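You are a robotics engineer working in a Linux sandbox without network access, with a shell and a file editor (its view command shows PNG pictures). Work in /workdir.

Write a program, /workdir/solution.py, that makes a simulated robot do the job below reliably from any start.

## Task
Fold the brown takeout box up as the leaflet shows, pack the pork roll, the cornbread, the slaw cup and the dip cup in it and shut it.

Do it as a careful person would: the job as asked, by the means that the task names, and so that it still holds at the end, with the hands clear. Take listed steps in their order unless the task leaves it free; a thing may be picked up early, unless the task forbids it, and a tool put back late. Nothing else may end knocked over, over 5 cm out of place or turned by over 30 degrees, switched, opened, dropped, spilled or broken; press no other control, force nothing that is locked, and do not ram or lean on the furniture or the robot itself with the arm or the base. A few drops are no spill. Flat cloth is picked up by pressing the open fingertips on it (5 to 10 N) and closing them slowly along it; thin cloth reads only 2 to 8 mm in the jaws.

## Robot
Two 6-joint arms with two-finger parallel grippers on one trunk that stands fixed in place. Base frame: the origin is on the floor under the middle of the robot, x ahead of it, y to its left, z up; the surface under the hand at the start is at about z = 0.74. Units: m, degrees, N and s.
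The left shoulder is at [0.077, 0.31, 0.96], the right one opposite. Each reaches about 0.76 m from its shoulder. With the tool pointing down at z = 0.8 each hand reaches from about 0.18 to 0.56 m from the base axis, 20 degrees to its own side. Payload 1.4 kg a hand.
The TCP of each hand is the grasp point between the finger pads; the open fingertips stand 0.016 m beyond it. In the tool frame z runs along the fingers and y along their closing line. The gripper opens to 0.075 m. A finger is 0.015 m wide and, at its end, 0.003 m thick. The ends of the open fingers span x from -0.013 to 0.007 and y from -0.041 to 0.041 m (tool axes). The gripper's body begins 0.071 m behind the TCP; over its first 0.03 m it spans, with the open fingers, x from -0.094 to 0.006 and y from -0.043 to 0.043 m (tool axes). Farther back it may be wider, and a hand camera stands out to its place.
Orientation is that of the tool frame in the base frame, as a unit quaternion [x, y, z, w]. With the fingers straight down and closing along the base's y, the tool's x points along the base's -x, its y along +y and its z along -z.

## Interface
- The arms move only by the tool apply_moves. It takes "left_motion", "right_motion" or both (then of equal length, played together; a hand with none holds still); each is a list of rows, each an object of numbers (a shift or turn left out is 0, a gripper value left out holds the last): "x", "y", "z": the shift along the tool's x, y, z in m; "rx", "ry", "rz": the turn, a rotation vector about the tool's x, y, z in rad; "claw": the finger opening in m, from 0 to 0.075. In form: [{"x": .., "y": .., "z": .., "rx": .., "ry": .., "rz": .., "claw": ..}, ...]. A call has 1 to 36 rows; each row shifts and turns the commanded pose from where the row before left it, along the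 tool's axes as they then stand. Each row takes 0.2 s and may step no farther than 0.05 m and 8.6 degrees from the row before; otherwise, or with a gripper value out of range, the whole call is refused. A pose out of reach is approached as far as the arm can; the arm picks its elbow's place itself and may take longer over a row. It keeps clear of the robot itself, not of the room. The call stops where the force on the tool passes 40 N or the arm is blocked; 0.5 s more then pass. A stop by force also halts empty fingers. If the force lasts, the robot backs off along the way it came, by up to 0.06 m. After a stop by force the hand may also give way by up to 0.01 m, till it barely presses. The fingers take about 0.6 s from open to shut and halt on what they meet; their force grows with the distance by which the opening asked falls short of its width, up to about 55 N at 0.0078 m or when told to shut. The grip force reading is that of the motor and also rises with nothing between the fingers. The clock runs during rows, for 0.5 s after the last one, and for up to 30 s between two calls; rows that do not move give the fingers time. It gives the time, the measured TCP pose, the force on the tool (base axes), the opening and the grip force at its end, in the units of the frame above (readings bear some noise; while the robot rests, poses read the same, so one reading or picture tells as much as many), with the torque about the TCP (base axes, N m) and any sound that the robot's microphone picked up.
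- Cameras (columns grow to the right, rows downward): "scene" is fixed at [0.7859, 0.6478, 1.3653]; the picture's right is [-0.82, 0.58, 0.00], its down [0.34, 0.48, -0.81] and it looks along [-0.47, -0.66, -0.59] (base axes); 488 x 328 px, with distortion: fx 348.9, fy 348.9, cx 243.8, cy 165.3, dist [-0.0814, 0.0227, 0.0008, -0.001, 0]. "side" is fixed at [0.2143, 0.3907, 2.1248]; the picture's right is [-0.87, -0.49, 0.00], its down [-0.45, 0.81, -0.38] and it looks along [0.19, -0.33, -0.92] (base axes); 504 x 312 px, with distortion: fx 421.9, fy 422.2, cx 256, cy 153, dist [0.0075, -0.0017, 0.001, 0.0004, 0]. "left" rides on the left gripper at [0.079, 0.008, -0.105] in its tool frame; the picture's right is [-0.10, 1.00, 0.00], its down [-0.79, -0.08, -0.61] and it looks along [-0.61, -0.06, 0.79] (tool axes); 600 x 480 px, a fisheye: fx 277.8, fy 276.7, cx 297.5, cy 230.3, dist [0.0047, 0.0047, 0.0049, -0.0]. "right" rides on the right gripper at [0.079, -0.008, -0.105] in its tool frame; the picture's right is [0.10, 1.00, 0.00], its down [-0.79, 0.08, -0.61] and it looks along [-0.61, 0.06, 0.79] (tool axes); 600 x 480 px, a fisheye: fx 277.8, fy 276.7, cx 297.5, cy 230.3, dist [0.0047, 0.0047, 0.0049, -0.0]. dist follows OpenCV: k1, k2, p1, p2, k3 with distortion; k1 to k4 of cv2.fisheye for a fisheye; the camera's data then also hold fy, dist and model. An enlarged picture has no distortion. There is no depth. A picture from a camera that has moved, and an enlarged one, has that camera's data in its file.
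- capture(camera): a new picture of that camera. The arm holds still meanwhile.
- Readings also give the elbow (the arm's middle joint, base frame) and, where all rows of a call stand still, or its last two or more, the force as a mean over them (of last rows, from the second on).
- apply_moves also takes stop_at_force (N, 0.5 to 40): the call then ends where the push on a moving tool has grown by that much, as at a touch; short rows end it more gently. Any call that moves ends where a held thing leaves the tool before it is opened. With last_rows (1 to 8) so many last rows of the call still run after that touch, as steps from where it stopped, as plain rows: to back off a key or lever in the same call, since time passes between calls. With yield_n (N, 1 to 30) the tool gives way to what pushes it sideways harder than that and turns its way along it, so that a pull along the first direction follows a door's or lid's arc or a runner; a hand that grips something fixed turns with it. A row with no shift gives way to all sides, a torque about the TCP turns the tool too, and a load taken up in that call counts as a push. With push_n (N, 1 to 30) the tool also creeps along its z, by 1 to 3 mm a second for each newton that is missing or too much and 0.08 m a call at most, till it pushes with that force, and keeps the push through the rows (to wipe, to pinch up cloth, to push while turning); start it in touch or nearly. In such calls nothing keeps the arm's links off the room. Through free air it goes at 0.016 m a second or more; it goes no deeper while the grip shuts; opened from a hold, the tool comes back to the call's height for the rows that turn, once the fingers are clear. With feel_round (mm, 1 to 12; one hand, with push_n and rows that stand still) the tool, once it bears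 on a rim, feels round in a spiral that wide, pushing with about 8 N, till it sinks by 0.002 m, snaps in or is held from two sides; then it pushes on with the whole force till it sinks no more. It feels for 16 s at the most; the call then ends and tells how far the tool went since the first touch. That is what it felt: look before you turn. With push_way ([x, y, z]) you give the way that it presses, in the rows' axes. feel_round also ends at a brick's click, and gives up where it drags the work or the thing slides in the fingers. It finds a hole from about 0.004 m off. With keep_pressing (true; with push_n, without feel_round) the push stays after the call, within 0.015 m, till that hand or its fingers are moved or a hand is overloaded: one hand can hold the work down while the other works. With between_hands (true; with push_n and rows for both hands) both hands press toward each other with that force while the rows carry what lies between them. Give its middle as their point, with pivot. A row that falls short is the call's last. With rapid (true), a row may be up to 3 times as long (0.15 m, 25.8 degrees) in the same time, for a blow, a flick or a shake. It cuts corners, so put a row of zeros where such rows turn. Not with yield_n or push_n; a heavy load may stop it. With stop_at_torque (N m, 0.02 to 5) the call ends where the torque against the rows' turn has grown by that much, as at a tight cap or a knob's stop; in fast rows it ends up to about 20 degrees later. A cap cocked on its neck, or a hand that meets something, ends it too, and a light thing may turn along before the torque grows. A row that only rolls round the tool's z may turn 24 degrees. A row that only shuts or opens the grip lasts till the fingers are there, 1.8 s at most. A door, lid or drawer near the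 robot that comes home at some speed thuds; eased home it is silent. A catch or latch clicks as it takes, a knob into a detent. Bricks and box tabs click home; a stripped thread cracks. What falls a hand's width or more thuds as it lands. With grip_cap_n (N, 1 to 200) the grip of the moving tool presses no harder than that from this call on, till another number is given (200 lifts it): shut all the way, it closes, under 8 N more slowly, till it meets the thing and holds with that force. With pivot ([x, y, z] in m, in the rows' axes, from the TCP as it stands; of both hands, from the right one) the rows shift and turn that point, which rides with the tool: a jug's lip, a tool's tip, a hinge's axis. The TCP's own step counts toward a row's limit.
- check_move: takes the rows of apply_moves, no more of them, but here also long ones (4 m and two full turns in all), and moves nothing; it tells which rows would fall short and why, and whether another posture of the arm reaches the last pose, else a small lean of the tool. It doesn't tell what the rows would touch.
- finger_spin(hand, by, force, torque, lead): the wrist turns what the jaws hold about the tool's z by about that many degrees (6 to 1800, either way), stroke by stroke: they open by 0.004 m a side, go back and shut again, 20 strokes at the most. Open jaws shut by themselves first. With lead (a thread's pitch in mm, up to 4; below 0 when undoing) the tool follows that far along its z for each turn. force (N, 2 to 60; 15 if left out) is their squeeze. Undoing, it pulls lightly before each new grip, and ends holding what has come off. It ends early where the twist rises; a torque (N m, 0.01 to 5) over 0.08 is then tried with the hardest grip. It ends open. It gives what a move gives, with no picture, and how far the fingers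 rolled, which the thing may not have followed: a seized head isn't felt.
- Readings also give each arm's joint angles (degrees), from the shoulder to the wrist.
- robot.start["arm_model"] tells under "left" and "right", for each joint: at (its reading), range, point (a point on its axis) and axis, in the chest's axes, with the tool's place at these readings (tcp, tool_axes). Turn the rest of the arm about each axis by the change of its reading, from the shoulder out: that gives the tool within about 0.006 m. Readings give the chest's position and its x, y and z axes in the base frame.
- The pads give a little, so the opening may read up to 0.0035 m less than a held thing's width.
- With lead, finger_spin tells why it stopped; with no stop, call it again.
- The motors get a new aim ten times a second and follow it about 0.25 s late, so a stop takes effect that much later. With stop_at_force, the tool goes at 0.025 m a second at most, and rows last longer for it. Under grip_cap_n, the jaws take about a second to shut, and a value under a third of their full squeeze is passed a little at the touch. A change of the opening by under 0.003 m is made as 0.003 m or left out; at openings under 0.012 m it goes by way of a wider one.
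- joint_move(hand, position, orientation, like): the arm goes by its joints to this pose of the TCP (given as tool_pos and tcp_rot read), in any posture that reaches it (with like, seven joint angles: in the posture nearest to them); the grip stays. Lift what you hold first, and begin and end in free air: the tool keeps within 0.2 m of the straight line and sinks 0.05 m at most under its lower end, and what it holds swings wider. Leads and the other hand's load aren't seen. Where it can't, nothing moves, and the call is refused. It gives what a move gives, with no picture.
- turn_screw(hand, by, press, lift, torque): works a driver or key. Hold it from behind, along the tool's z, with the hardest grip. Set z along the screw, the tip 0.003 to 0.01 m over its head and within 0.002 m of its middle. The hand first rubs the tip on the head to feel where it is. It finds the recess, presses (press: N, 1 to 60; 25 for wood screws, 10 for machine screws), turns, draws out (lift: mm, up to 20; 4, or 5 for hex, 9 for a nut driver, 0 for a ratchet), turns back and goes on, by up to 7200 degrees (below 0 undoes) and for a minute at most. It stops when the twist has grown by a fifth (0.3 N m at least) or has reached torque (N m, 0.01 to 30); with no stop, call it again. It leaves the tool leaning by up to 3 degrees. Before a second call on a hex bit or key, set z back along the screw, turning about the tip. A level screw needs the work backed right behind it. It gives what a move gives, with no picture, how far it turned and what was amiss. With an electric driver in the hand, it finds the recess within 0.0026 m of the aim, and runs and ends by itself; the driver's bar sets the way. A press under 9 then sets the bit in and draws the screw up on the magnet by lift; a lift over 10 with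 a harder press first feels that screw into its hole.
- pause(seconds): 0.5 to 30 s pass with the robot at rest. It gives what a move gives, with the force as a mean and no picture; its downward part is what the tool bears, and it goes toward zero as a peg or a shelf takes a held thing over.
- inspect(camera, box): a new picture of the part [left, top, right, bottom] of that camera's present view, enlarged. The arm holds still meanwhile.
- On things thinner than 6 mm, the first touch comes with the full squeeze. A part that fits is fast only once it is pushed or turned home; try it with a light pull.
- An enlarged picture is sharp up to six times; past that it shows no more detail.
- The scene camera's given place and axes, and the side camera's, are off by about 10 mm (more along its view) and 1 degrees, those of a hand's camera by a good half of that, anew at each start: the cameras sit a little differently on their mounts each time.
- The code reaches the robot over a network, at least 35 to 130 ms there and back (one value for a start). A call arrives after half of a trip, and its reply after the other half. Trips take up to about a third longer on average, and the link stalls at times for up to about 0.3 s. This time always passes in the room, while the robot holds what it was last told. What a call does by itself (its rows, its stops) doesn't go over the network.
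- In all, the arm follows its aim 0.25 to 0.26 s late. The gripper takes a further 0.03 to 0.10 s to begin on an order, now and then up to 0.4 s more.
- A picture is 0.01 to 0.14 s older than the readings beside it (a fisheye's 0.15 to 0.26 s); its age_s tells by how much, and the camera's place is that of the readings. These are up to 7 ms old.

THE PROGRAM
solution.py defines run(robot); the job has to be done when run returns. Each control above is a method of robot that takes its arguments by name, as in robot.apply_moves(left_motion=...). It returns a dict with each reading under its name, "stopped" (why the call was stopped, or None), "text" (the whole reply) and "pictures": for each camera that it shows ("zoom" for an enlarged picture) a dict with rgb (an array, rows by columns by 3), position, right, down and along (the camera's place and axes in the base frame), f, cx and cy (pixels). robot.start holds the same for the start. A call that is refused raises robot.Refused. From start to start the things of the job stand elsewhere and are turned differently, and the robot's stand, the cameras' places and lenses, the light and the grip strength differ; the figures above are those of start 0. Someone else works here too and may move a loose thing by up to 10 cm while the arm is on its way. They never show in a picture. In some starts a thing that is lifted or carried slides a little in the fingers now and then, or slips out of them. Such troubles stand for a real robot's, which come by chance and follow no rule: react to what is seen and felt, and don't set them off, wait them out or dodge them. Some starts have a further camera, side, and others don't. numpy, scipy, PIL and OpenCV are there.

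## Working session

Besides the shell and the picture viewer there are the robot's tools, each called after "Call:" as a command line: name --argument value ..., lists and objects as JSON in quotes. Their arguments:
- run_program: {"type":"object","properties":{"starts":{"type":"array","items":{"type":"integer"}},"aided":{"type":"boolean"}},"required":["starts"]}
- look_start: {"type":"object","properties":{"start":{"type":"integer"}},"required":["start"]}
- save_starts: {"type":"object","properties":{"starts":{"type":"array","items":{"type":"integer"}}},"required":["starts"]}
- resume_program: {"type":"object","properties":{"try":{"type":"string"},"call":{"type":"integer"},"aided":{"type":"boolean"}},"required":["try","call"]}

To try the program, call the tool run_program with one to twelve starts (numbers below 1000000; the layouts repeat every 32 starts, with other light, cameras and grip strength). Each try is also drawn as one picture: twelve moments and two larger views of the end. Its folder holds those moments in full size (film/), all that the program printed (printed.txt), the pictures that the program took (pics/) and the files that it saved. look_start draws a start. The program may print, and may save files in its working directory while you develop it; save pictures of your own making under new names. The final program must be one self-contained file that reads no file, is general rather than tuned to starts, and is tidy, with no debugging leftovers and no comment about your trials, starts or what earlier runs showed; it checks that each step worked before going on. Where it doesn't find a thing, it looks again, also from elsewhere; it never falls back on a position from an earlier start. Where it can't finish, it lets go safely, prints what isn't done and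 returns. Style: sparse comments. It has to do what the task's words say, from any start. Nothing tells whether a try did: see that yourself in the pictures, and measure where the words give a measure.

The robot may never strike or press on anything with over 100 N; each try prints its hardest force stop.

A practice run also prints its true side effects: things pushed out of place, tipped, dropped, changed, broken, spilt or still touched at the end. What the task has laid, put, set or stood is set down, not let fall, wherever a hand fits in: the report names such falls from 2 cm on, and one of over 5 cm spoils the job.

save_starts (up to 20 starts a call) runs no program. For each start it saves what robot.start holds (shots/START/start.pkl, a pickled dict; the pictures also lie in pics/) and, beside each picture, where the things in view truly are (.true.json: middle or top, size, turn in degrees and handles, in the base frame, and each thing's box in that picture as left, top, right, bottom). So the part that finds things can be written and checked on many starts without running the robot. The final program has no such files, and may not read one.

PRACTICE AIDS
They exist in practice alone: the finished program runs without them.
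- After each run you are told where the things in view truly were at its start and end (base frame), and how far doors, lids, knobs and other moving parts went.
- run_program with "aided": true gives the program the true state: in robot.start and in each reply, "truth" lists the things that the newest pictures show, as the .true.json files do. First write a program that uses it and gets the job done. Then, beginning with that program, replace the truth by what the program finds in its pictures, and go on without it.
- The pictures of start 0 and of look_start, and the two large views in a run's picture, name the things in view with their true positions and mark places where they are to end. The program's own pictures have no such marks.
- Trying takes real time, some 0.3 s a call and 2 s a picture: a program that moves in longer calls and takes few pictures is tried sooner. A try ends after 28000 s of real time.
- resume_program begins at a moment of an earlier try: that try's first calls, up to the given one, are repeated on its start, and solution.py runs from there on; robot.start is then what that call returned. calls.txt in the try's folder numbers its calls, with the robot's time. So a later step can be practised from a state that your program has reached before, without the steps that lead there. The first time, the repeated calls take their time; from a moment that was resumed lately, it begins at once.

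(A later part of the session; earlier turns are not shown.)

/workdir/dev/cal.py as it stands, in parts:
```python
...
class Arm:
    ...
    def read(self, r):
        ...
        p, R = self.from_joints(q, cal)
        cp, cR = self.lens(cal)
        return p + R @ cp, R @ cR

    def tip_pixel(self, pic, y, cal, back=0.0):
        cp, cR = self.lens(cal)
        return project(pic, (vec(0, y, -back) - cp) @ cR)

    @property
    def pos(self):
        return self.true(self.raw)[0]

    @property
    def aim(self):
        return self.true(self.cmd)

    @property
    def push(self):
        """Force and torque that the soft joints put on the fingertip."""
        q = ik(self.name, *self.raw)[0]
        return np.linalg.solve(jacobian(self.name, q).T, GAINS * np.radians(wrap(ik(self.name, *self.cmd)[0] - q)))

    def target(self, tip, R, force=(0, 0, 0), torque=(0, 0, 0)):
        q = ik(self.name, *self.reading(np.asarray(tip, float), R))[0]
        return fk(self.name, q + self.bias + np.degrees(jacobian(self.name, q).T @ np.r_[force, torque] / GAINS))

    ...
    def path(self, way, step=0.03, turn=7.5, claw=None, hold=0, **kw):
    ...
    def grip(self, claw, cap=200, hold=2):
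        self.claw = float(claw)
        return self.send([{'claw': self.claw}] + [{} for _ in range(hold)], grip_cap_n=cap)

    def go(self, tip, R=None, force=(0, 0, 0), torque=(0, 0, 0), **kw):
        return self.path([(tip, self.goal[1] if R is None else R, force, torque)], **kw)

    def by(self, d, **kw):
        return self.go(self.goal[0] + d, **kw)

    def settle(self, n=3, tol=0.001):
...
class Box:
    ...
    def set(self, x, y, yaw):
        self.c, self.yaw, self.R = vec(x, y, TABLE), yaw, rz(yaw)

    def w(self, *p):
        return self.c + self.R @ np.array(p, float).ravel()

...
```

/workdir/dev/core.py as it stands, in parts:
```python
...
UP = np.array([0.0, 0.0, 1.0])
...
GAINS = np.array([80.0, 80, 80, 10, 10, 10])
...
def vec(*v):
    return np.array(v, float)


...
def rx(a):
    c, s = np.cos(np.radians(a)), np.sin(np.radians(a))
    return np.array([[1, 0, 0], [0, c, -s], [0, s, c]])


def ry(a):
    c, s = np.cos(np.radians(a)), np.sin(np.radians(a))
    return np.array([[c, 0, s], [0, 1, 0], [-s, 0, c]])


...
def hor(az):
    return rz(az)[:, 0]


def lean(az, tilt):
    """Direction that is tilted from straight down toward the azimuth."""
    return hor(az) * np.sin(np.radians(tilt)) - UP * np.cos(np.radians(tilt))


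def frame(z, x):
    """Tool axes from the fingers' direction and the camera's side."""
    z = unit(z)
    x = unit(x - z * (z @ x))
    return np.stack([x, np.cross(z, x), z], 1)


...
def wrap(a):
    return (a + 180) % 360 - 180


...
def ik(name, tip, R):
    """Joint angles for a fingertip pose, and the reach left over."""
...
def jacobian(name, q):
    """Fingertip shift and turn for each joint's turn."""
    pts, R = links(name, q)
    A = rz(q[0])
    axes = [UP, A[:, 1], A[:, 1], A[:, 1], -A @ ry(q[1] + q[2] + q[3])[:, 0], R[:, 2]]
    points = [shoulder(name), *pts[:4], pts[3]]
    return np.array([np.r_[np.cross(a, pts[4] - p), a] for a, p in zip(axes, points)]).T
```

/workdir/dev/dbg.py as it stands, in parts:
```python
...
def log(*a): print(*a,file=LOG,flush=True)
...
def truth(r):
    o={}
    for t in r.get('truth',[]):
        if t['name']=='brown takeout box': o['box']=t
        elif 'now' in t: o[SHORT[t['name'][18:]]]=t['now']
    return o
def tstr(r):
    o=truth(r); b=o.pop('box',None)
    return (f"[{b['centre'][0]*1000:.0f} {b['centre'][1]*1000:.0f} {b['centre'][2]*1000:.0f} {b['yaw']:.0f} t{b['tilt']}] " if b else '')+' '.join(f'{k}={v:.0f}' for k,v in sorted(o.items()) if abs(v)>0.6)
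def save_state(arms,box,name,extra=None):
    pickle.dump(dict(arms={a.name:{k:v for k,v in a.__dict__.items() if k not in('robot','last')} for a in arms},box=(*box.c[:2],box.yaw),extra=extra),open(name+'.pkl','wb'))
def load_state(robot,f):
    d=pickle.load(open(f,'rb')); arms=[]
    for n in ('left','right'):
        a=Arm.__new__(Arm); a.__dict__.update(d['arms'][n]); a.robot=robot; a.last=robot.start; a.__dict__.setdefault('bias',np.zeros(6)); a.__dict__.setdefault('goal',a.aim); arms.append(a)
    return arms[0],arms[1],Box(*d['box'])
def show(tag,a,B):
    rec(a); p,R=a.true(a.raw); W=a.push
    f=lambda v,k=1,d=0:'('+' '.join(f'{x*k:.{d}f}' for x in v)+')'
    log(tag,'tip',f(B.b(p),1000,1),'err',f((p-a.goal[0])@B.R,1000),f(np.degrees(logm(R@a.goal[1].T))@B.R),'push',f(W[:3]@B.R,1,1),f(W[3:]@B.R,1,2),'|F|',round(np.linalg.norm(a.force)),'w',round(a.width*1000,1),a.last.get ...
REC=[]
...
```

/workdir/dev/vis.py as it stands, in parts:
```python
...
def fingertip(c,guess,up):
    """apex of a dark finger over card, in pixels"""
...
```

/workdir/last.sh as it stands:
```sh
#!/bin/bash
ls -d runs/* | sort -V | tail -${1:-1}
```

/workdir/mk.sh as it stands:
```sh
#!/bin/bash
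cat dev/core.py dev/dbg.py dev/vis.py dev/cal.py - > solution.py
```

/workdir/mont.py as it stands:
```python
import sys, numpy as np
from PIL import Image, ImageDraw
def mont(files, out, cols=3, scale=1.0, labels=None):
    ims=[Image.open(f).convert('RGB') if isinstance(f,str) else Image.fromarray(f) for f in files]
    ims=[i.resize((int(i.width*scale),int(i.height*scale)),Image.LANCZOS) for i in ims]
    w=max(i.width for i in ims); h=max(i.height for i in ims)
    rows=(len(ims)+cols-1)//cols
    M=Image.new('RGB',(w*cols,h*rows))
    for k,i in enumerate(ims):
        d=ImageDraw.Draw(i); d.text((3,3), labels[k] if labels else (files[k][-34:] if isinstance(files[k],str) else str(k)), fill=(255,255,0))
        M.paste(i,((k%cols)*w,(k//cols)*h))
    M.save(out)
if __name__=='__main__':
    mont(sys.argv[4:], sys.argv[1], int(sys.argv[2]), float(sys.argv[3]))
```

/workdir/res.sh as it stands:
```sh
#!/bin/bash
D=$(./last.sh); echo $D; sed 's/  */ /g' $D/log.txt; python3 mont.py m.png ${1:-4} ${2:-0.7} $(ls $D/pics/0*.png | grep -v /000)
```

Call:
resume_program --try "012_start9" --call 41 --aided true

```text
start 9: the program ran to its end; ended at 132 s after 30 calls; force stops 0; side effects: none; picture: runs/018_start9/film.png
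truly, at the start (base frame, m): brown takeout box middle [0.449, 0.086, 0.741], turned -177.0 degrees; pork roll middle [0.354, 0.489, 0.759], turned -103.0 degrees; brown takeout box inside top [0.449, 0.084, 0.743], turned -177.0 degrees; cornbread middle [0.329, 0.351, 0.757], turned -164.0 degrees; slaw cup middle [0.585, 0.473, 0.76], turned -68.0 degrees; dip cup middle [0.425, 0.362, 0.756], turned 15.0 degrees; brown takeout box right back ear middle [0.328, -0.038, 0.741], turned to 0.0 degrees (shut 90.0, open 0.0); brown takeout box right side middle [0.321, 0.079, 0.741], turned to 0.0 degrees (shut 90.0, open 0.0); brown takeout box right lid wing middle [0.344, -0.155, 0.741], turned to 0.0 degrees (shut 90.0, open 0.0); brown takeout box back wall middle [0.455, -0.032, 0.741], turned to -0.0 degrees (shut 90.0, open 0.0); brown takeout box right front ear middle [0.315, 0.196, 0.741], turned to -0.0 degrees (shut 90.0, open 0.0); brown takeout box lid middle [0.462, -0.145, 0.741], turned to 0.0 degrees (shut 90.0, open 0.0); brown takeout box inner wall middle [0.44, 0.263, 0.741], turned to -0.0 degrees (shut 90.0, open 0.0); brown takeout box wall top middle [0.441, 0.234, 0.741], turned to -0.0 degrees (shut 90.0, open 0.0); brown takeout box front wall middle [0.443, 0.204, 0.741], turned to -0.0 degrees (shut 90.0, open 0.0); brown takeout box left back ear middle [0.583, -0.025, 0.741], turned to 0.0 degrees (shut 90.0, open 0.0)
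truly, at the end (base frame, m): brown takeout box middle [0.442, 0.086, 0.741], turned -176.0 degrees; pork roll middle [0.354, 0.489, 0.759], turned -103.0 degrees; brown takeout box inside top [0.442, 0.084, 0.743], turned -176.0 degrees; cornbread middle [0.329, 0.351, 0.757], turned -164.0 degrees; slaw cup middle [0.585, 0.473, 0.76], turned -68.0 degrees; dip cup middle [0.425, 0.362, 0.756], turned 15.0 degrees; brown takeout box right side middle [0.315, 0.077, 0.748], turned to 13.5 degrees (shut 90.0, open 0.0); brown takeout box right front ear middle [0.307, 0.194, 0.748], turned to 0.0 degrees (shut 90.0, open 0.0); brown takeout box front wall middle [0.434, 0.204, 0.742], turned to 0.1 degrees (shut 90.0, open 0.0); brown takeout box right back ear middle [0.323, -0.04, 0.748], turned to 0.2 degrees (shut 90.0, open 0.0); brown takeout box wall top middle [0.432, 0.234, 0.742], turned to -0.0 degrees (shut 90.0, open 0.0); brown takeout box back wall middle [0.45, -0.032, 0.742], turned to 0.0 degrees (shut 90.0, open 0.0); brown takeout box inner wall middle [0.43, 0.263, 0.742], turned to -0.0 degrees (shut 90.0, open 0.0); brown takeout box left side middle [0.57, 0.095, 0.741], turned to -0.0 degrees (shut 90.0, open 0.0); brown takeout box left front ear middle [0.561, 0.212, 0.742], turned to 0.0 degrees (shut 90.0, open 0.0); brown takeout box right lid wing middle [0.34, -0.156, 0.742], turned to 0.1 degrees (shut 90.0, open 0.0)
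truly, parts that move: brown takeout box right back ear turns from 90 (shut) to 0 (open) degrees: 0 at the start, 0 to 0.2 on the way, 0.2 at the end; brown takeout box right side turns from 90 (shut) to 0 (open) degrees: 0 at the start, 0 to 33.1 on the way, 13.5 at the end; brown takeout box right lid wing turns from 90 (shut) to 0 (open) degrees: 0 at the start, 0 to 0.1 on the way, 0.1 at the end; brown takeout box back wall turns from 90 (shut) to 0 (open) degrees: -0 at the start, -0 to 0.1 on the way, 0 at the end; brown takeout box right front ear turns from 90 (shut) to 0 (open) degrees: -0 at the start, -0 to -0 on the way, 0 at the end; brown takeout box lid turns from 90 (shut) to 0 (open) degrees: 0 at the start, 0 to 0 on the way, 0 at the end; brown takeout box inner wall turns from 90 (shut) to 0 (open) degrees: -0 at the start, -0 to -0 on the way, -0 at the end; brown takeout box wall top turns from 90 (shut) to 0 (open) degrees: -0 at the start, -0 to -0 on the way, -0 at the end
```

```bash
cd /workdir && ./res.sh 3 0.7
```

```text
runs/018_start9
above tip (121.3 -20.2 9.6) err (-1 -0 0) (-0 -0 0) push (2.6 -2.2 -2.3) (0.70 0.67 -0.14) |F| 2 w 75.0 0.0 [449 86 741 -177 t0] 
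down tip (126.6 -24.7 0.7) err (5 -5 -1) (-1 -1 0) push (-0.5 1.0 -17.7) (-0.15 0.01 -0.03) |F| 18 w 74.8 0.1 [449 86 741 -177 t0] 
close tip (124.9 -24.5 0.5) err (3 -5 -1) (-1 -0 -0) push (-1.0 0.3 -17.2) (0.05 -0.15 -0.02) |F| 16 w 63.1 6.7 [447 86 741 -177 t0] 
roll2 tip (125.0 -25.1 2.5) err (9 -5 -2) (-2 -1 -0) push (-2.6 -2.3 -25.7) (0.60 -1.09 0.02) |F| 25 w 63.0 5.9 [447 86 741 -177 t0] rs=6
roll6 tip (124.5 -25.1 4.9) err (9 -5 -2) (-2 -1 -1) push (-2.6 -2.8 -25.4) (0.73 -1.11 0.07) |F| 25 w 62.9 4.2 [447 86 741 -177 t0] rs=11
roll10 tip (117.6 -24.1 5.4) err (2 -4 -3) (-1 -1 -0) push (2.7 -3.3 -23.8) (0.99 0.14 0.10) |F| 23 w 47.3 0.1 [446 86 741 -177 t0] 
up tip (119.9 -25.1 29.1) err (4 -5 -10) (-1 -1 -0) push (3.8 -2.5 3.4) (0.88 1.00 0.09) |F| 2 w 22.4 0.0 [443 86 741 -176 t0] 
open tip (120.0 -23.9 29.2) err (5 -4 -10) (-1 -1 -0) push (4.5 -3.2 3.4) (1.00 1.20 0.09) |F| 2 w 74.6 0.0 [443 86 741 -176 t0] 
above tip (122.0 -20.6 8.0) err (0 -1 -1) (-0 0 -0) push (3.0 -2.5 -0.9) (0.71 0.74 0.02) |F| 1 w 74.6 0.1 [443 86 741 -176 t0] 
down tip (126.1 -24.2 0.6) err (4 -4 -1) (-1 -1 0) push (1.1 -1.5 -17.2) (0.46 0.48 0.03) |F| 17 w 74.5 0.1 [443 86 741 -176 t0] 
close tip (126.3 -24.5 0.6) err (4 -4 -1) (-1 -1 0) push (1.2 -2.4 -17.0) (0.69 0.51 -0.02) |F| 17 w 60.8 9.0 [440 86 741 -176 t0] 
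roll2 tip (126.7 -24.8 2.5) err (12 -5 -2) (-2 -2 -0) push (-0.2 -5.6 -27.5) (1.35 -0.37 0.11) |F| 28 w 60.5 8.5 [440 86 741 -176 t0] rs=7
roll6 tip (125.8 -24.7 4.8) err (11 -5 -2) (-2 -1 -0) push (-2.7 -3.6 -27.4) (0.78 -1.07 0.15) |F| 27 w 60.3 7.5 [440 86 741 -176 t0] rs=11
roll10 tip (124.9 -24.5 7.0) err (11 -4 -2) (-2 -1 -0) push (-2.7 -3.4 -27.2) (0.72 -1.08 0.19) |F| 27 w 60.1 6.1 [440 86 741 -176 t0] rs=16
roll14 tip (124.4 -24.5 8.8) err (11 -4 -2) (-2 -1 -0) push (-3.0 -2.2 -26.8) (0.41 -1.18 0.18) |F| 27 w 58.0 11.1 [440 86 741 -176 t0] rs=20
roll18 tip (123.3 -24.8 10.8) err (11 -5 -2) (-2 -1 -0) push (-6.4 0.3 -27.1) (-0.24 -2.04 0.05) |F| 27 w 57.5 9.2 [441 86 741 -176 t0] rs=25
roll22 tip (121.2 -24.6 12.7) err (10 -5 -2) (-2 -1 -1) push (-1.8 -2.5 -26.5) (0.50 -0.79 0.32) |F| 26 w 57.3 7.6 [441 86 741 -176 t0] rs=29
roll26 tip (121.3 -24.6 14.0) err (11 -5 -2) (-2 -2 -1) push (1.4 -4.4 -25.6) (0.93 0.10 0.56) |F| 26 w 54.0 7.4 [441 86 741 -176 t0] rs=33
roll30 tip (118.1 -24.3 12.8) err (10 -4 -4) (-2 -2 -1) push (0.0 -3.1 -24.7) (0.61 -0.13 0.45) |F| 27 w 43.8 0.1 [442 86 742 -176 t0] rs=14
up tip (113.5 -22.9 36.8) err (6 -3 -10) (-1 -1 0) push (8.7 -5.8 3.6) (1.38 2.44 0.69) |F| 3 w 0.0 39.4 [442 86 741 -176 t0] rs=14
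open tip (113.1 -23.1 37.2) err (5 -3 -10) (-1 -1 0) push (7.8 -4.9 3.3) (1.19 2.21 0.60) |F| 1 w 75.0 0.2 [442 86 741 -176 t0] rs=14
[442 86 741 -176 t0] rs=14
```

```bash
cd /workdir && python3 - <<'E'
s=open('dev/cal.py').read()
a=s.index("    @property\n    def push"); b=s.index("    def target")
s=s[:a]+'''    @property
    def push(self):
        """Force that the soft joints put on the fingertip."""
        q = ik(self.name, *self.raw)[0]
        lag = wrap(ik(self.name, *self.cmd)[0] - q) - self.bias
        weight = vec(1, 1, 1, 4, 4, 4)
        return np.linalg.lstsq(jacobian(self.name, q)[:3].T * weight[:, None], GAINS * np.radians(lag) * weight, rcond=None)[0]

'''+s[b:]
open('dev/cal.py','w').write(s)
s=open('dev/dbg.py').read()
s=s.replace("f(W[:3]@B.R,1,1),f(W[3:]@B.R,1,2),","f(W@B.R,1,1),")
open('dev/dbg.py','w').write(s)
E
./mk.sh <<'E'
def run(robot):
    L,R,B=load_state(robot,'/workdir/runs/012_start9/cal.pkl')
    a=L
    y,pitch=-0.02,10
    def ori(phi): return B.R@ry(-phi)@rx(pitch)@frame(-UP,vec(0,-1,0))
    def pose(A,phi,w,F,share=0,P=0):
        d=B.R@ry(-phi)@vec(w/2+0.0015,0,0); F=B.R@vec(*F)
        return B.w(A)+d,ori(phi),F,np.cross(d*(2*share-1),F)+B.R@vec(0,-P*w,0)
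    for trial,(x,N,cap,phis) in enumerate(((0.081,26,12,(10,20,30,40)),(0.076,22,12,(15,30,40)),(0.074,22,12,(10,20,30,40)))):
        A=vec(x,y,0.003); w=0.075
        a.bias*=0
        a.go(*pose(A+[0,0,0.06],-2.5,w,(0,0,0)),claw=w); a.go(*pose(A+[0,0,0.008],-2.5,w,(0,0,0))); a.settle(); show('above',a,B)
        a.path([pose(A-[0,0,0.002],-2.5,w,(0,0,0)),pose(A,-2.5,w,(0,0,-18),0.5)],step=0.004); show('down',a,B)
        a.grip(0,cap,4); show('close',a,B)
        for phi in phis:
            a.go(*pose(A,phi,a.width,(-3,0,-N),0,3),turn=3,step=0.006); show(f'roll{phi}',a,B)
            if a.short or a.width<0.01: break
        robot.capture(camera='left')
        a.go(*pose(A,phi,0.075,(0,0,-8)),claw=0.075,hold=2); show('open',a,B)
        a.go(*pose(A+[0,0,0.01],5,0.075,(0,0,0))); show('back',a,B)
        robot.capture(camera='left')
        t=truth(a.last)['box']; B.set(*t['centre'][:2],t['yaw'])
    a.by([0,0,0.08])
    r=robot.pause(seconds=10); log(tstr(r)); robot.capture(camera='left')
    save_state([L,R],B,'s')
E
```

```text
(no output)
```

Call:
resume_program --try "012_start9" --call 41 --aided true

```text
start 9: the program ran to its end; ended at 163 s after 45 calls; force stops 2, the hardest at 40 N; side effects: none; picture: runs/019_start9/film.png
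truly, at the start (base frame, m): brown takeout box middle [0.449, 0.086, 0.741], turned -177.0 degrees; pork roll middle [0.354, 0.489, 0.759], turned -103.0 degrees; brown takeout box inside top [0.449, 0.084, 0.743], turned -177.0 degrees; cornbread middle [0.329, 0.351, 0.757], turned -164.0 degrees; slaw cup middle [0.585, 0.473, 0.76], turned -68.0 degrees; dip cup middle [0.425, 0.362, 0.756], turned 15.0 degrees; brown takeout box right back ear middle [0.328, -0.038, 0.741], turned to 0.0 degrees (shut 90.0, open 0.0); brown takeout box right side middle [0.321, 0.079, 0.741], turned to 0.0 degrees (shut 90.0, open 0.0); brown takeout box right lid wing middle [0.344, -0.155, 0.741], turned to 0.0 degrees (shut 90.0, open 0.0); brown takeout box back wall middle [0.455, -0.032, 0.741], turned to -0.0 degrees (shut 90.0, open 0.0); brown takeout box right front ear middle [0.315, 0.196, 0.741], turned to -0.0 degrees (shut 90.0, open 0.0); brown takeout box lid middle [0.462, -0.145, 0.741], turned to 0.0 degrees (shut 90.0, open 0.0); brown takeout box inner wall middle [0.44, 0.263, 0.741], turned to -0.0 degrees (shut 90.0, open 0.0); brown takeout box wall top middle [0.441, 0.234, 0.741], turned to -0.0 degrees (shut 90.0, open 0.0); brown takeout box front wall middle [0.443, 0.204, 0.741], turned to -0.0 degrees (shut 90.0, open 0.0); brown takeout box left back ear middle [0.583, -0.025, 0.741], turned to 0.0 degrees (shut 90.0, open 0.0)
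truly, at the end (base frame, m): brown takeout box middle [0.497, 0.076, 0.741], turned 176.0 degrees; pork roll middle [0.354, 0.489, 0.759], turned -103.0 degrees; brown takeout box inside top [0.497, 0.074, 0.743], turned 176.0 degrees; cornbread middle [0.329, 0.351, 0.757], turned -164.0 degrees; slaw cup middle [0.585, 0.473, 0.76], turned -68.0 degrees; dip cup middle [0.425, 0.362, 0.756], turned 15.0 degrees; brown takeout box right side middle [0.37, 0.084, 0.749], turned to 15.7 degrees (shut 90.0, open 0.0); brown takeout box right front ear middle [0.378, 0.201, 0.749], turned to 0.4 degrees (shut 90.0, open 0.0); brown takeout box right back ear middle [0.363, -0.033, 0.749], turned to 0.2 degrees (shut 90.0, open 0.0); brown takeout box front wall middle [0.504, 0.194, 0.742], turned to 0.2 degrees (shut 90.0, open 0.0); brown takeout box wall top middle [0.506, 0.224, 0.742], turned to -0.1 degrees (shut 90.0, open 0.0); brown takeout box inner wall middle [0.508, 0.253, 0.742], turned to -0.0 degrees (shut 90.0, open 0.0); brown takeout box back wall middle [0.489, -0.042, 0.742], turned to 0.0 degrees (shut 90.0, open 0.0); brown takeout box left side middle [0.625, 0.068, 0.742], turned to 0.2 degrees (shut 90.0, open 0.0); brown takeout box right lid wing middle [0.365, -0.151, 0.742], turned to 0.7 degrees (shut 90.0, open 0.0); brown takeout box left front ear middle [0.632, 0.185, 0.742], turned to 0.1 degrees (shut 90.0, open 0.0)
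truly, parts that move: brown takeout box right back ear turns from 90 (shut) to 0 (open) degrees: 0 at the start, 0 to 0.2 on the way, 0.2 at the end; brown takeout box right side turns from 90 (shut) to 0 (open) degrees: 0 at the start, 0 to 41.9 on the way, 15.7 at the end; brown takeout box right lid wing turns from 90 (shut) to 0 (open) degrees: 0 at the start, 0 to 0.7 on the way, 0.7 at the end; brown takeout box back wall turns from 90 (shut) to 0 (open) degrees: -0 at the start, -0 to 1.2 on the way, 0 at the end; brown takeout box right front ear turns from 90 (shut) to 0 (open) degrees: -0 at the start, -0 to 0.5 on the way, 0.4 at the end; brown takeout box lid turns from 90 (shut) to 0 (open) degrees: 0 at the start, 0 to 0 on the way, -0 at the end; brown takeout box inner wall turns from 90 (shut) to 0 (open) degrees: -0 at the start, -0 to -0 on the way, -0 at the end; brown takeout box wall top turns from 90 (shut) to 0 (open) degrees: -0 at the start, -0.1 to -0 on the way, -0.1 at the end
```

```bash
cd /workdir && ./res.sh 4 0.6
```

```text
runs/019_start9
above tip (120.7 -20.2 8.6) err (1 -0 -1) (0 -0 -0) push (0.0 -0.1 0.5) |F| 2 w 75.0 0.2 [449 86 741 -177 t0] 
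down tip (121.3 -20.1 0.5) err (1 -0 -1) (-0 -0 -1) push (-0.1 -0.1 -17.7) |F| 19 w 74.8 0.1 [449 86 741 -177 t0] 
close tip (122.2 -20.8 0.4) err (2 -1 -1) (-0 -1 -1) push (-0.1 -0.0 -17.8) |F| 19 w 68.0 10.9 [448 86 741 -177 t0] 
roll10 tip (120.2 -21.1 6.8) err (4 -1 -2) (-1 -0 -1) push (1.2 0.2 -24.3) |F| 26 w 67.2 14.8 [448 86 741 -177 t0] rs=16
roll20 tip (116.3 -21.2 12.1) err (2 -1 -3) (-1 0 -1) push (0.8 0.2 -24.1) |F| 26 w 65.8 7.1 [448 86 741 -177 t0] rs=29
roll30 tip (114.2 -21.4 16.2) err (3 -1 -4) (-1 -0 -1) push (0.0 0.1 -23.6) |F| 27 w 58.7 4.7 [449 86 741 -177 t0] rs=39
roll40 tip (101.9 -21.3 5.0) err (-3 -1 -18) (0 1 -1) push (-1.7 0.2 -20.3) |F| 20 w 12.6 0.0 [452 86 742 -177 t0] rs=13
open tip (124.6 -20.4 29.7) err (14 -0 2) (-1 -4 1) push (-2.1 -0.4 -6.8) |F| 9 w 74.3 0.0 [452 86 741 -177 t0] rs=13
back tip (123.7 -20.1 10.2) err (4 -0 -6) (0 -2 -1) push (-0.7 -0.4 3.5) |F| 1 w 75.0 0.0 [455 85 741 -177 t0] rs=13
above tip (113.4 -18.3 9.3) err (-2 2 -0) (0 0 0) push (0.3 -0.2 0.3) |F| 3 w 74.9 0.0 [454 86 743 -178 t1] rs=5
down tip (115.7 -18.6 2.8) err (1 1 1) (0 -0 0) push (-0.4 -0.0 -19.2) |F| 22 w 74.8 0.0 [454 86 749 -178 t4] bw=1 rs=4
NOTE left stopped in row 5 (left hand): the force on the tool passed its limit at 40 N (the readings are from after the stop); the commanded pose is now the measured one
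close tip (125.8 -19.4 4.5) err (11 1 3) (0 -2 1) push (0.1 0.2 4.5) |F| 2 w 0.0 0.0 [456 85 741 -178 t0] rs=2
roll15 tip (121.3 -21.1 0.7) err (44 -1 -3) (-1 -8 2) push (-6.3 -2.0 -18.9) |F| 26 w 0.0 0.0 [456 85 743 -178 t1] rs=1
open tip (156.5 -19.3 18.9) err (43 1 6) (1 -10 2) push (-4.1 -2.2 -8.6) |F| 14 w 74.1 0.1 [456 85 743 -178 t1] rs=1
back tip (137.4 -27.2 10.8) err (23 -7 -6) (-1 -5 0) push (-3.0 0.0 2.2) |F| 4 w 74.8 0.1 [475 85 742 178 t1] rs=1 rw=1
above tip (112.9 -20.5 8.0) err (-0 -0 -1) (-0 -0 -0) push (0.2 0.0 0.8) |F| 1 w 75.0 0.1 [481 81 741 176 t0] rs=8 rw=1
down tip (113.4 -19.0 0.4) err (0 1 -1) (0 -0 -0) push (0.0 -0.2 -17.5) |F| 19 w 74.8 0.1 [481 81 741 176 t0] rs=8 rw=1
close tip (116.6 -19.4 -0.0) err (4 1 -1) (-0 -0 -0) push (-0.2 -0.2 -17.6) |F| 20 w 64.5 9.3 [479 81 741 176 t0] rs=8 rw=1
roll10 tip (114.0 -19.7 6.9) err (7 0 -2) (-0 -1 -0) push (0.2 -0.1 -20.9) |F| 23 w 63.1 10.7 [479 81 741 176 t0] rs=24 rw=1
roll20 tip (110.6 -19.7 12.2) err (6 0 -2) (-1 -1 -1) push (-0.1 -0.1 -20.6) |F| 23 w 60.8 7.4 [479 81 741 176 t0] rs=37 rw=1
roll30 tip (110.3 -19.4 14.6) err (9 1 -4) (-0 -2 -1) push (-1.2 -0.3 -19.4) |F| 23 w 49.6 9.4 [484 81 741 176 t0] rs=42 rw=1
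NOTE left stopped in row 5 (left hand): the force on the tool passed its limit at 40 N (the readings are from after the stop); the commanded pose is now the measured one
roll40 tip (112.4 -17.5 22.3) err (18 2 2) (-1 2 1) push (0.2 0.3 0.0) |F| 3 w 43.1 0.2 [487 80 741 177 t0] rs=20 rw=1
NOTE left left hand out of reach, approached as far as the arm can: row 2 (row 2: joint 4 at its end (1 is at the shoulder); short by 0.018 m and 2.0 degrees)
open tip (104.9 -13.6 27.3) err (1 6 -1) (-0 3 1) push (0.2 0.3 0.0) |F| 16 w 74.2 0.1 [497 76 741 176 t0] rs=16 rw=1
back tip (112.3 -17.2 7.0) err (-1 3 -9) (3 -1 -3) push (0.0 -1.6 5.5) |F| 10 w 74.5 0.0 [497 76 741 176 t0] rs=16 rw=1
[497 76 741 176 t0] rs=16 rw=1
```

View /workdir/m.png

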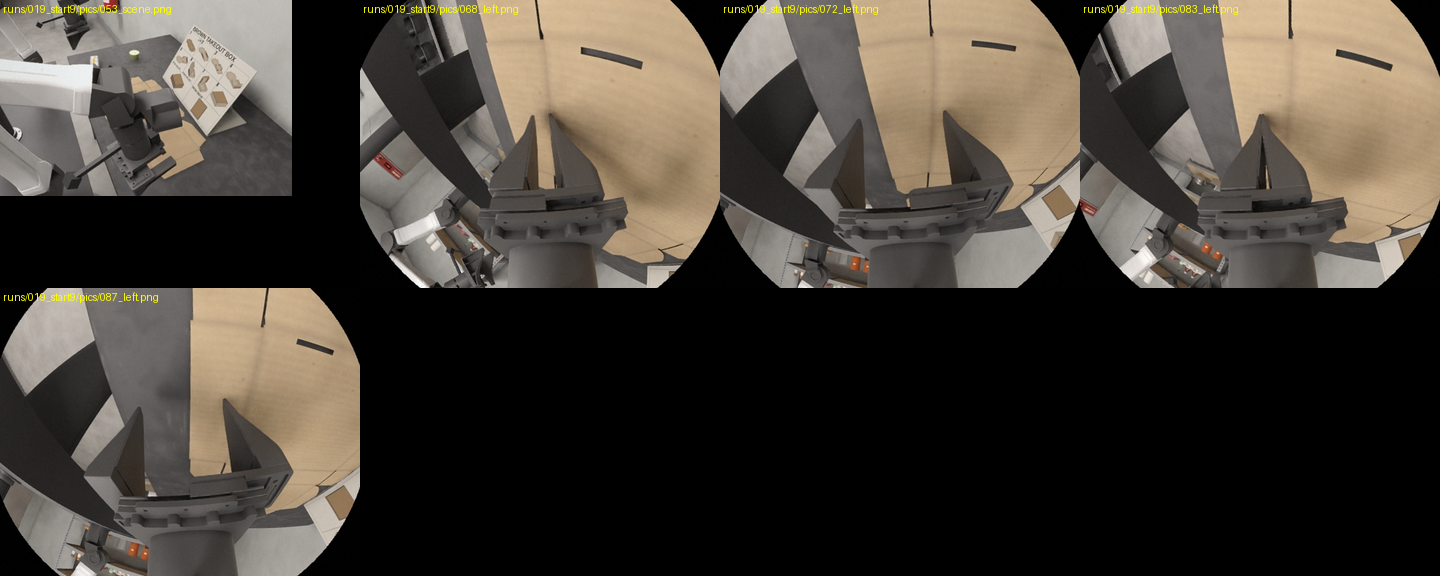

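```bash
cd /workdir && ./mk.sh <<'E'
def run(robot):
    L,R,B=load_state(robot,'/workdir/runs/012_start9/cal.pkl')
    a=L
    y,pitch=-0.02,14
    def ori(phi): return B.R@ry(-phi)@rx(pitch)@frame(-UP,vec(0,-1,0))
    def pose(A,phi,w,F,share=0,P=0):
        d=B.R@ry(-phi)@vec(w/2+0.0015,0,0); F=B.R@vec(*F)
        return B.w(A)+d,ori(phi),F,np.cross(d*(2*share-1),F)+B.R@vec(0,-P*w,0)
    for trial,(x,N,cap,phis) in enumerate(((0.081,26,11,((8,11),(16,9),(24,6),(32,4),(40,2),(46,1))),(0.076,24,9,((8,9),(16,7),(24,5),(32,3),(40,2),(46,1))))):
        A=vec(x,y,0.003); w=0.075
        a.bias*=0
        a.go(*pose(A+[0,0,0.06],-2.5,w,(0,0,0)),claw=w); a.go(*pose(A+[0,0,0.008],-2.5,w,(0,0,0))); a.settle(); show('above',a,B)
        a.path([pose(A-[0,0,0.002],-2.5,w,(0,0,0)),pose(A,-2.5,w,(0,0,-18),0.5)],step=0.004); show('down',a,B)
        a.grip(0,cap,4); show('close',a,B)
        for phi,cap in phis:
            a.go(*pose(A,phi,a.width,(-4,0,-N),0,4),turn=3,step=0.006,grip_cap_n=cap); show(f'roll{phi}',a,B)
            if a.short or a.width<0.03: break
        robot.capture(camera='left')
        a.go(*pose(A,phi,0.075,(0,0,-8)),claw=0.075,hold=2,grip_cap_n=200); show('open',a,B)
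        a.go(*pose(A+[0,0,0.003],5,0.075,(0,0,-4))); show('back',a,B)
        robot.capture(camera='left')
        t=truth(a.last)['box']; B.set(*t['centre'][:2],t['yaw'])
        if truth(a.last)['rs']<25: break
    a.by([0,0,0.08])
    r=robot.pause(seconds=10); log(tstr(r)); robot.capture(camera='left')
    save_state([L,R],B,'s')
E
```

```text
(no output)
```

Call:
resume_program --try "012_start9" --call 41 --aided true

```text
start 9: the program ran to its end; ended at 115 s after 19 calls; force stops 1, the hardest at 40 N; side effects: none; picture: runs/020_start9/film.png
truly, at the start (base frame, m): brown takeout box middle [0.449, 0.086, 0.741], turned -177.0 degrees; pork roll middle [0.354, 0.489, 0.759], turned -103.0 degrees; brown takeout box inside top [0.449, 0.084, 0.743], turned -177.0 degrees; cornbread middle [0.329, 0.351, 0.757], turned -164.0 degrees; slaw cup middle [0.585, 0.473, 0.76], turned -68.0 degrees; dip cup middle [0.425, 0.362, 0.756], turned 15.0 degrees; brown takeout box right back ear middle [0.328, -0.038, 0.741], turned to 0.0 degrees (shut 90.0, open 0.0); brown takeout box right side middle [0.321, 0.079, 0.741], turned to 0.0 degrees (shut 90.0, open 0.0); brown takeout box right lid wing middle [0.344, -0.155, 0.741], turned to 0.0 degrees (shut 90.0, open 0.0); brown takeout box back wall middle [0.455, -0.032, 0.741], turned to -0.0 degrees (shut 90.0, open 0.0); brown takeout box right front ear middle [0.315, 0.196, 0.741], turned to -0.0 degrees (shut 90.0, open 0.0); brown takeout box lid middle [0.462, -0.145, 0.741], turned to 0.0 degrees (shut 90.0, open 0.0); brown takeout box inner wall middle [0.44, 0.263, 0.741], turned to -0.0 degrees (shut 90.0, open 0.0); brown takeout box wall top middle [0.441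, 0.234, 0.741], turned to -0.0 degrees (shut 90.0, open 0.0); brown takeout box front wall middle [0.443, 0.204, 0.741], turned to -0.0 degrees (shut 90.0, open 0.0); brown takeout box left back ear middle [0.583, -0.025, 0.741], turned to 0.0 degrees (shut 90.0, open 0.0)
truly, at the end (base frame, m): brown takeout box middle [0.455, 0.086, 0.741], turned -178.0 degrees; pork roll middle [0.354, 0.489, 0.759], turned -103.0 degrees; brown takeout box inside top [0.455, 0.084, 0.743], turned -178.0 degrees; cornbread middle [0.329, 0.351, 0.757], turned -164.0 degrees; slaw cup middle [0.585, 0.473, 0.76], turned -68.0 degrees; dip cup middle [0.425, 0.362, 0.756], turned 15.0 degrees; brown takeout box right side middle [0.327, 0.081, 0.748], turned to 13.0 degrees (shut 90.0, open 0.0); brown takeout box right front ear middle [0.323, 0.198, 0.747], turned to 0.0 degrees (shut 90.0, open 0.0); brown takeout box right back ear middle [0.332, -0.037, 0.747], turned to 0.0 degrees (shut 90.0, open 0.0); brown takeout box front wall middle [0.45, 0.204, 0.742], turned to 0.0 degrees (shut 90.0, open 0.0); brown takeout box wall top middle [0.449, 0.234, 0.742], turned to -0.0 degrees (shut 90.0, open 0.0); brown takeout box back wall middle [0.459, -0.032, 0.742], turned to 0.0 degrees (shut 90.0, open 0.0); brown takeout box inner wall middle [0.447, 0.264, 0.742], turned to -0.0 degrees (shut 90.0, open 0.0); brown takeout box left side middle [0.583, 0.091, 0.742], turned to 0.0 degrees (shut 90.0, open 0.0); brown takeout box right lid wing middle [0.347, -0.153, 0.742], turned to 0.0 degrees (shut 90.0, open 0.0); brown takeout box left front ear middle [0.578, 0.209, 0.742], turned to 0.0 degrees (shut 90.0, open 0.0)
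truly, parts that move: brown takeout box right back ear turns from 90 (shut) to 0 (open) degrees: 0 at the start, 0 to 0 on the way, 0 at the end; brown takeout box right side turns from 90 (shut) to 0 (open) degrees: 0 at the start, 0 to 39.7 on the way, 13 at the end; brown takeout box right lid wing turns from 90 (shut) to 0 (open) degrees: 0 at the start, 0 to 0 on the way, 0 at the end; brown takeout box back wall turns from 90 (shut) to 0 (open) degrees: -0 at the start, -0 to 0.1 on the way, 0 at the end; brown takeout box right front ear turns from 90 (shut) to 0 (open) degrees: -0 at the start, -0 to -0 on the way, 0 at the end; brown takeout box lid turns from 90 (shut) to 0 (open) degrees: 0 at the start, 0 to 0 on the way, 0 at the end; brown takeout box inner wall turns from 90 (shut) to 0 (open) degrees: -0 at the start, -0 to -0 on the way, -0 at the end; brown takeout box wall top turns from 90 (shut) to 0 (open) degrees: -0 at the start, -0 to -0 on the way, -0 at the end
```

```bash
cd /workdir && ./res.sh 3 0.6
```

```text
runs/020_start9
above tip (120.5 -20.1 8.4) err (1 -0 -1) (0 -0 0) push (-0.0 -0.1 0.6) |F| 1 w 75.0 0.2 [449 86 741 -177 t0] 
down tip (121.8 -20.0 0.4) err (2 0 -1) (-0 -1 -0) push (-0.1 -0.1 -17.6) |F| 19 w 74.8 0.1 [449 86 741 -177 t0] 
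close tip (122.6 -20.7 0.5) err (3 -1 -1) (0 -1 -0) push (-0.2 -0.1 -17.9) |F| 19 w 66.4 8.9 [448 86 741 -177 t0] 
roll8 tip (121.5 -20.9 6.1) err (6 -1 -2) (-0 -1 -0) push (0.3 0.0 -24.6) |F| 26 w 64.4 14.3 [448 86 741 -177 t0] rs=14
roll16 tip (119.7 -21.2 10.1) err (6 -1 -2) (-1 -1 -0) push (-0.2 -0.0 -24.1) |F| 27 w 61.2 10.4 [448 86 741 -177 t0] rs=24
roll24 tip (118.1 -20.9 13.5) err (8 -1 -3) (-1 -1 -0) push (-1.0 -0.2 -23.6) |F| 26 w 56.1 4.1 [449 86 741 -177 t0] rs=32
roll32 tip (116.6 -20.9 16.0) err (11 -1 -3) (-0 -2 -0) push (-2.1 -0.4 -23.2) |F| 26 w 52.9 6.5 [449 86 741 -177 t0] rs=40
NOTE left stopped in row 2 (left hand): the force on the tool passed its limit at 40 N (the readings are from after the stop); the commanded pose is now the measured one
roll40 tip (127.0 -22.2 25.1) err (25 -2 4) (-1 3 0) push (-1.0 -0.4 1.2) |F| 2 w 44.8 0.2 [451 86 742 -177 t0] rs=15
open tip (123.3 -19.7 28.6) err (12 0 0) (-1 -2 0) push (-1.5 -0.5 -6.1) |F| 12 w 74.1 0.1 [453 86 741 -177 t0] rs=15
back tip (134.1 -19.0 8.5) err (14 1 -1) (1 -4 -1) push (-1.5 -1.1 -4.0) |F| 15 w 74.2 0.1 [453 86 741 -177 t0] rs=13
[455 86 741 -178 t0] rs=13
```

```bash
cd /workdir && ./mk.sh <<'E'
def run(robot):
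    L,R,B=load_state(robot,'/workdir/runs/012_start9/cal.pkl')
    a=L
    for pitch,N in ((0,0),(-18,20),(0,20),(18,20),(0,10)):
        log('pitch',pitch,N)
        Q=B.R@rx(pitch)@frame(-UP,vec(0,-1,0)); p=B.w(0.04,-0.03,0.003)
        a.go(p+[0,0,0.02],Q,claw=0.075,grip_cap_n=200); a.go(p+[0,0,0.008]); a.settle()
        if N: a.path([(p-[0,0,0.002],Q),(p,Q,(0,0,-N))],step=0.004); show('down',a,B)
        o=[]
        for cap in (1,2,4,6,8,10,12,15):
            a.grip(0,cap,3); o.append(f"{cap}:{a.width*1000:.1f}/{a.last['left_finger_force']}")
            if a.width<0.03: break
        log(*o); a.go(p+[0,0,0.02])
    Q=B.R@frame(-UP,vec(0,-1,0))
    a.go(p+[0,0,0.02],Q,claw=0.05,grip_cap_n=200); a.go(p+[0,0,0.008]); a.settle()
    a.path([(p-[0,0,0.002],Q),(p,Q,(0,0,-20))],step=0.004); show('down',a,B)
    for H in (2,4,6,8,10,12):
        a.go(p,Q,B.R@vec(H,0,-20),step=0.006); show(f'H{H}',a,B)
    a.go(a.pos); a.by([0,0,0.15])
    a.go(vec(0.27,0.13,0.93),frame(lean(-90,75),vec(0,0,1)),claw=0.05)
    for x in (hor(180),hor(90)):
        R.go(vec(0.30,-0.12,0.90),frame(-UP,x) if x[0]<-.5 else frame(-UP,hor(135)),claw=0.04)
        robot.capture(camera='left')
E
```

```text
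(no output)
```

Call:
resume_program --try "012_start9" --call 41 --aided true

```text
start 9: the program ran to its end; ended at 211 s after 77 calls; force stops 1, the hardest at 40 N; side effects: none; picture: runs/021_start9/film.png
truly, at the start (base frame, m): brown takeout box middle [0.449, 0.086, 0.741], turned -177.0 degrees; pork roll middle [0.354, 0.489, 0.759], turned -103.0 degrees; brown takeout box inside top [0.449, 0.084, 0.743], turned -177.0 degrees; cornbread middle [0.329, 0.351, 0.757], turned -164.0 degrees; slaw cup middle [0.585, 0.473, 0.76], turned -68.0 degrees; dip cup middle [0.425, 0.362, 0.756], turned 15.0 degrees; brown takeout box right back ear middle [0.328, -0.038, 0.741], turned to 0.0 degrees (shut 90.0, open 0.0); brown takeout box right side middle [0.321, 0.079, 0.741], turned to 0.0 degrees (shut 90.0, open 0.0); brown takeout box right lid wing middle [0.344, -0.155, 0.741], turned to 0.0 degrees (shut 90.0, open 0.0); brown takeout box back wall middle [0.455, -0.032, 0.741], turned to -0.0 degrees (shut 90.0, open 0.0); brown takeout box right front ear middle [0.315, 0.196, 0.741], turned to -0.0 degrees (shut 90.0, open 0.0); brown takeout box lid middle [0.462, -0.145, 0.741], turned to 0.0 degrees (shut 90.0, open 0.0); brown takeout box inner wall middle [0.44, 0.263, 0.741], turned to -0.0 degrees (shut 90.0, open 0.0); brown takeout box wall top middle [0.441, 0.234, 0.741], turned to -0.0 degrees (shut 90.0, open 0.0); brown takeout box front wall middle [0.443, 0.204, 0.741], turned to -0.0 degrees (shut 90.0, open 0.0); brown takeout box left back ear middle [0.583, -0.025, 0.741], turned to 0.0 degrees (shut 90.0, open 0.0)
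truly, at the end (base frame, m): brown takeout box middle [0.446, 0.086, 0.741], turned -177.0 degrees; pork roll middle [0.354, 0.489, 0.759], turned -103.0 degrees; brown takeout box inside top [0.446, 0.084, 0.743], turned -177.0 degrees; cornbread middle [0.329, 0.351, 0.757], turned -164.0 degrees; slaw cup middle [0.585, 0.473, 0.76], turned -68.0 degrees; dip cup middle [0.425, 0.362, 0.756], turned 15.0 degrees; brown takeout box right lid wing middle [0.342, -0.156, 0.742], turned to 0.0 degrees (shut 90.0, open 0.0); brown takeout box right side middle [0.318, 0.078, 0.742], turned to 0.1 degrees (shut 90.0, open 0.0); brown takeout box right back ear middle [0.325, -0.039, 0.742], turned to 0.2 degrees (shut 90.0, open 0.0); brown takeout box right front ear middle [0.311, 0.195, 0.742], turned to 0.0 degrees (shut 90.0, open 0.0); brown takeout box front wall middle [0.439, 0.204, 0.742], turned to 0.1 degrees (shut 90.0, open 0.0); brown takeout box wall top middle [0.437, 0.233, 0.742], turned to -0.0 degrees (shut 90.0, open 0.0); brown takeout box inner wall middle [0.435, 0.263, 0.742], turned to -0.0 degrees (shut 90.0, open 0.0); brown takeout box lid middle [0.459, -0.145, 0.741], turned to 0.0 degrees (shut 90.0, open 0.0); brown takeout box back wall middle [0.453, -0.033, 0.741], turned to -0.0 degrees (shut 90.0, open 0.0); brown takeout box left side middle [0.574, 0.093, 0.742], turned to 0.0 degrees (shut 90.0, open 0.0)
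truly, parts that move: brown takeout box right back ear turns from 90 (shut) to 0 (open) degrees: 0 at the start, 0 to 0.2 on the way, 0.2 at the end; brown takeout box right side turns from 90 (shut) to 0 (open) degrees: 0 at the start, 0 to 0.1 on the way, 0.1 at the end; brown takeout box right lid wing turns from 90 (shut) to 0 (open) degrees: 0 at the start, 0 to 0 on the way, 0 at the end; brown takeout box back wall turns from 90 (shut) to 0 (open) degrees: -0 at the start, -0 to -0 on the way, -0 at the end; brown takeout box right front ear turns from 90 (shut) to 0 (open) degrees: -0 at the start, -0 to -0 on the way, 0 at the end; brown takeout box lid turns from 90 (shut) to 0 (open) degrees: 0 at the start, 0 to 0 on the way, 0 at the end; brown takeout box inner wall turns from 90 (shut) to 0 (open) degrees: -0 at the start, -0 to -0 on the way, -0 at the end; brown takeout box wall top turns from 90 (shut) to 0 (open) degrees: -0 at the start, -0 to -0 on the way, -0 at the end
```

```bash
cd /workdir && ./res.sh 3 0.8
```

```text
runs/021_start9
pitch 0 0
1:0.0/0.0
pitch -18 20
down tip (41.5 -28.9 3.6) err (2 1 1) (0 -0 0) push (-0.3 -0.3 -20.4) |F| 22 w 74.5 0.1 [449 86 741 -177 t0] 
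1:72.4/4.3 2:72.4/4.6 4:72.4/4.5 6:72.2/4.7 8:69.3/4.8 10:51.0/5.7 12:34.4/4.3 15:19.6/4.8
pitch 0 20
down tip (41.0 -29.4 0.5) err (1 1 -3) (0 -0 -0) push (0.1 -0.1 -18.9) |F| 21 w 74.9 0.1 [449 85 741 -177 t0] 
1:67.1/4.2 2:66.9/3.6 4:66.9/4.1 6:66.9/3.5 8:63.8/5.6 10:61.0/5.9 12:29.5/4.8
pitch 18 20
down tip (42.0 -31.5 0.6) err (2 -2 -2) (-0 -0 0) push (0.2 -0.1 -19.0) |F| 22 w 74.9 0.1 [448 85 741 -177 t0] 
1:72.2/2.2 2:72.2/2.3 4:69.2/4.7 6:69.2/4.2 8:66.1/5.7 10:51.2/1.9 12:34.6/2.9 15:18.2/3.5
pitch 0 10
down tip (38.8 -26.9 2.3) err (-1 3 -1) (0 0 0) push (0.0 -0.3 -9.7) |F| 10 w 74.9 0.1 [446 85 741 -177 t0] 
NOTE left stopped in row 4 (left hand): the force on the tool passed its limit at 40 N (the readings are from after the stop); the commanded pose is now the measured one
1:69.2/1.8 2:69.2/1.6 4:52.5/2.2 6:33.5/0.6 8:0.0/0.0
down tip (43.1 -30.0 0.5) err (3 0 -2) (0 -0 -0) push (-0.0 -0.2 -19.1) |F| 20 w 50.0 0.0 [447 85 741 -177 t0] 
H2 tip (44.1 -29.7 0.5) err (4 0 -2) (0 -1 -0) push (1.9 -0.2 -19.1) |F| 21 w 50.0 0.0 [447 85 741 -177 t0] 
H4 tip (46.4 -29.6 0.6) err (6 0 -2) (-0 -1 -0) push (3.7 -0.3 -19.4) |F| 21 w 50.3 0.6 [447 85 741 -177 t0] 
H6 tip (49.2 -30.5 -0.3) err (9 -0 -3) (-0 -1 -0) push (5.6 -0.4 -19.1) |F| 22 w 50.3 0.9 [447 85 741 -177 t0] 
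H8 tip (49.9 -30.4 -0.3) err (10 -0 -3) (-0 -2 -0) push (7.5 -0.5 -19.1) |F| 22 w 50.5 1.7 [447 85 741 -177 t0] 
H10 tip (50.7 -30.4 -0.5) err (11 -0 -3) (-1 -2 -1) push (9.4 -0.5 -19.1) |F| 22 w 50.7 2.9 [447 85 741 -177 t0] 
H12 tip (51.5 -30.5 -0.7) err (12 -0 -4) (-0 -2 -1) push (11.4 -0.6 -19.0) |F| 23 w 50.8 3.5 [446 85 741 -177 t0] 
NOTE left left hand out of reach, approached as far as the arm can: row 5 (row 5: joint 4 at its end (1 is at the shoulder); short by 0.003 m and 6.0 degrees)
```

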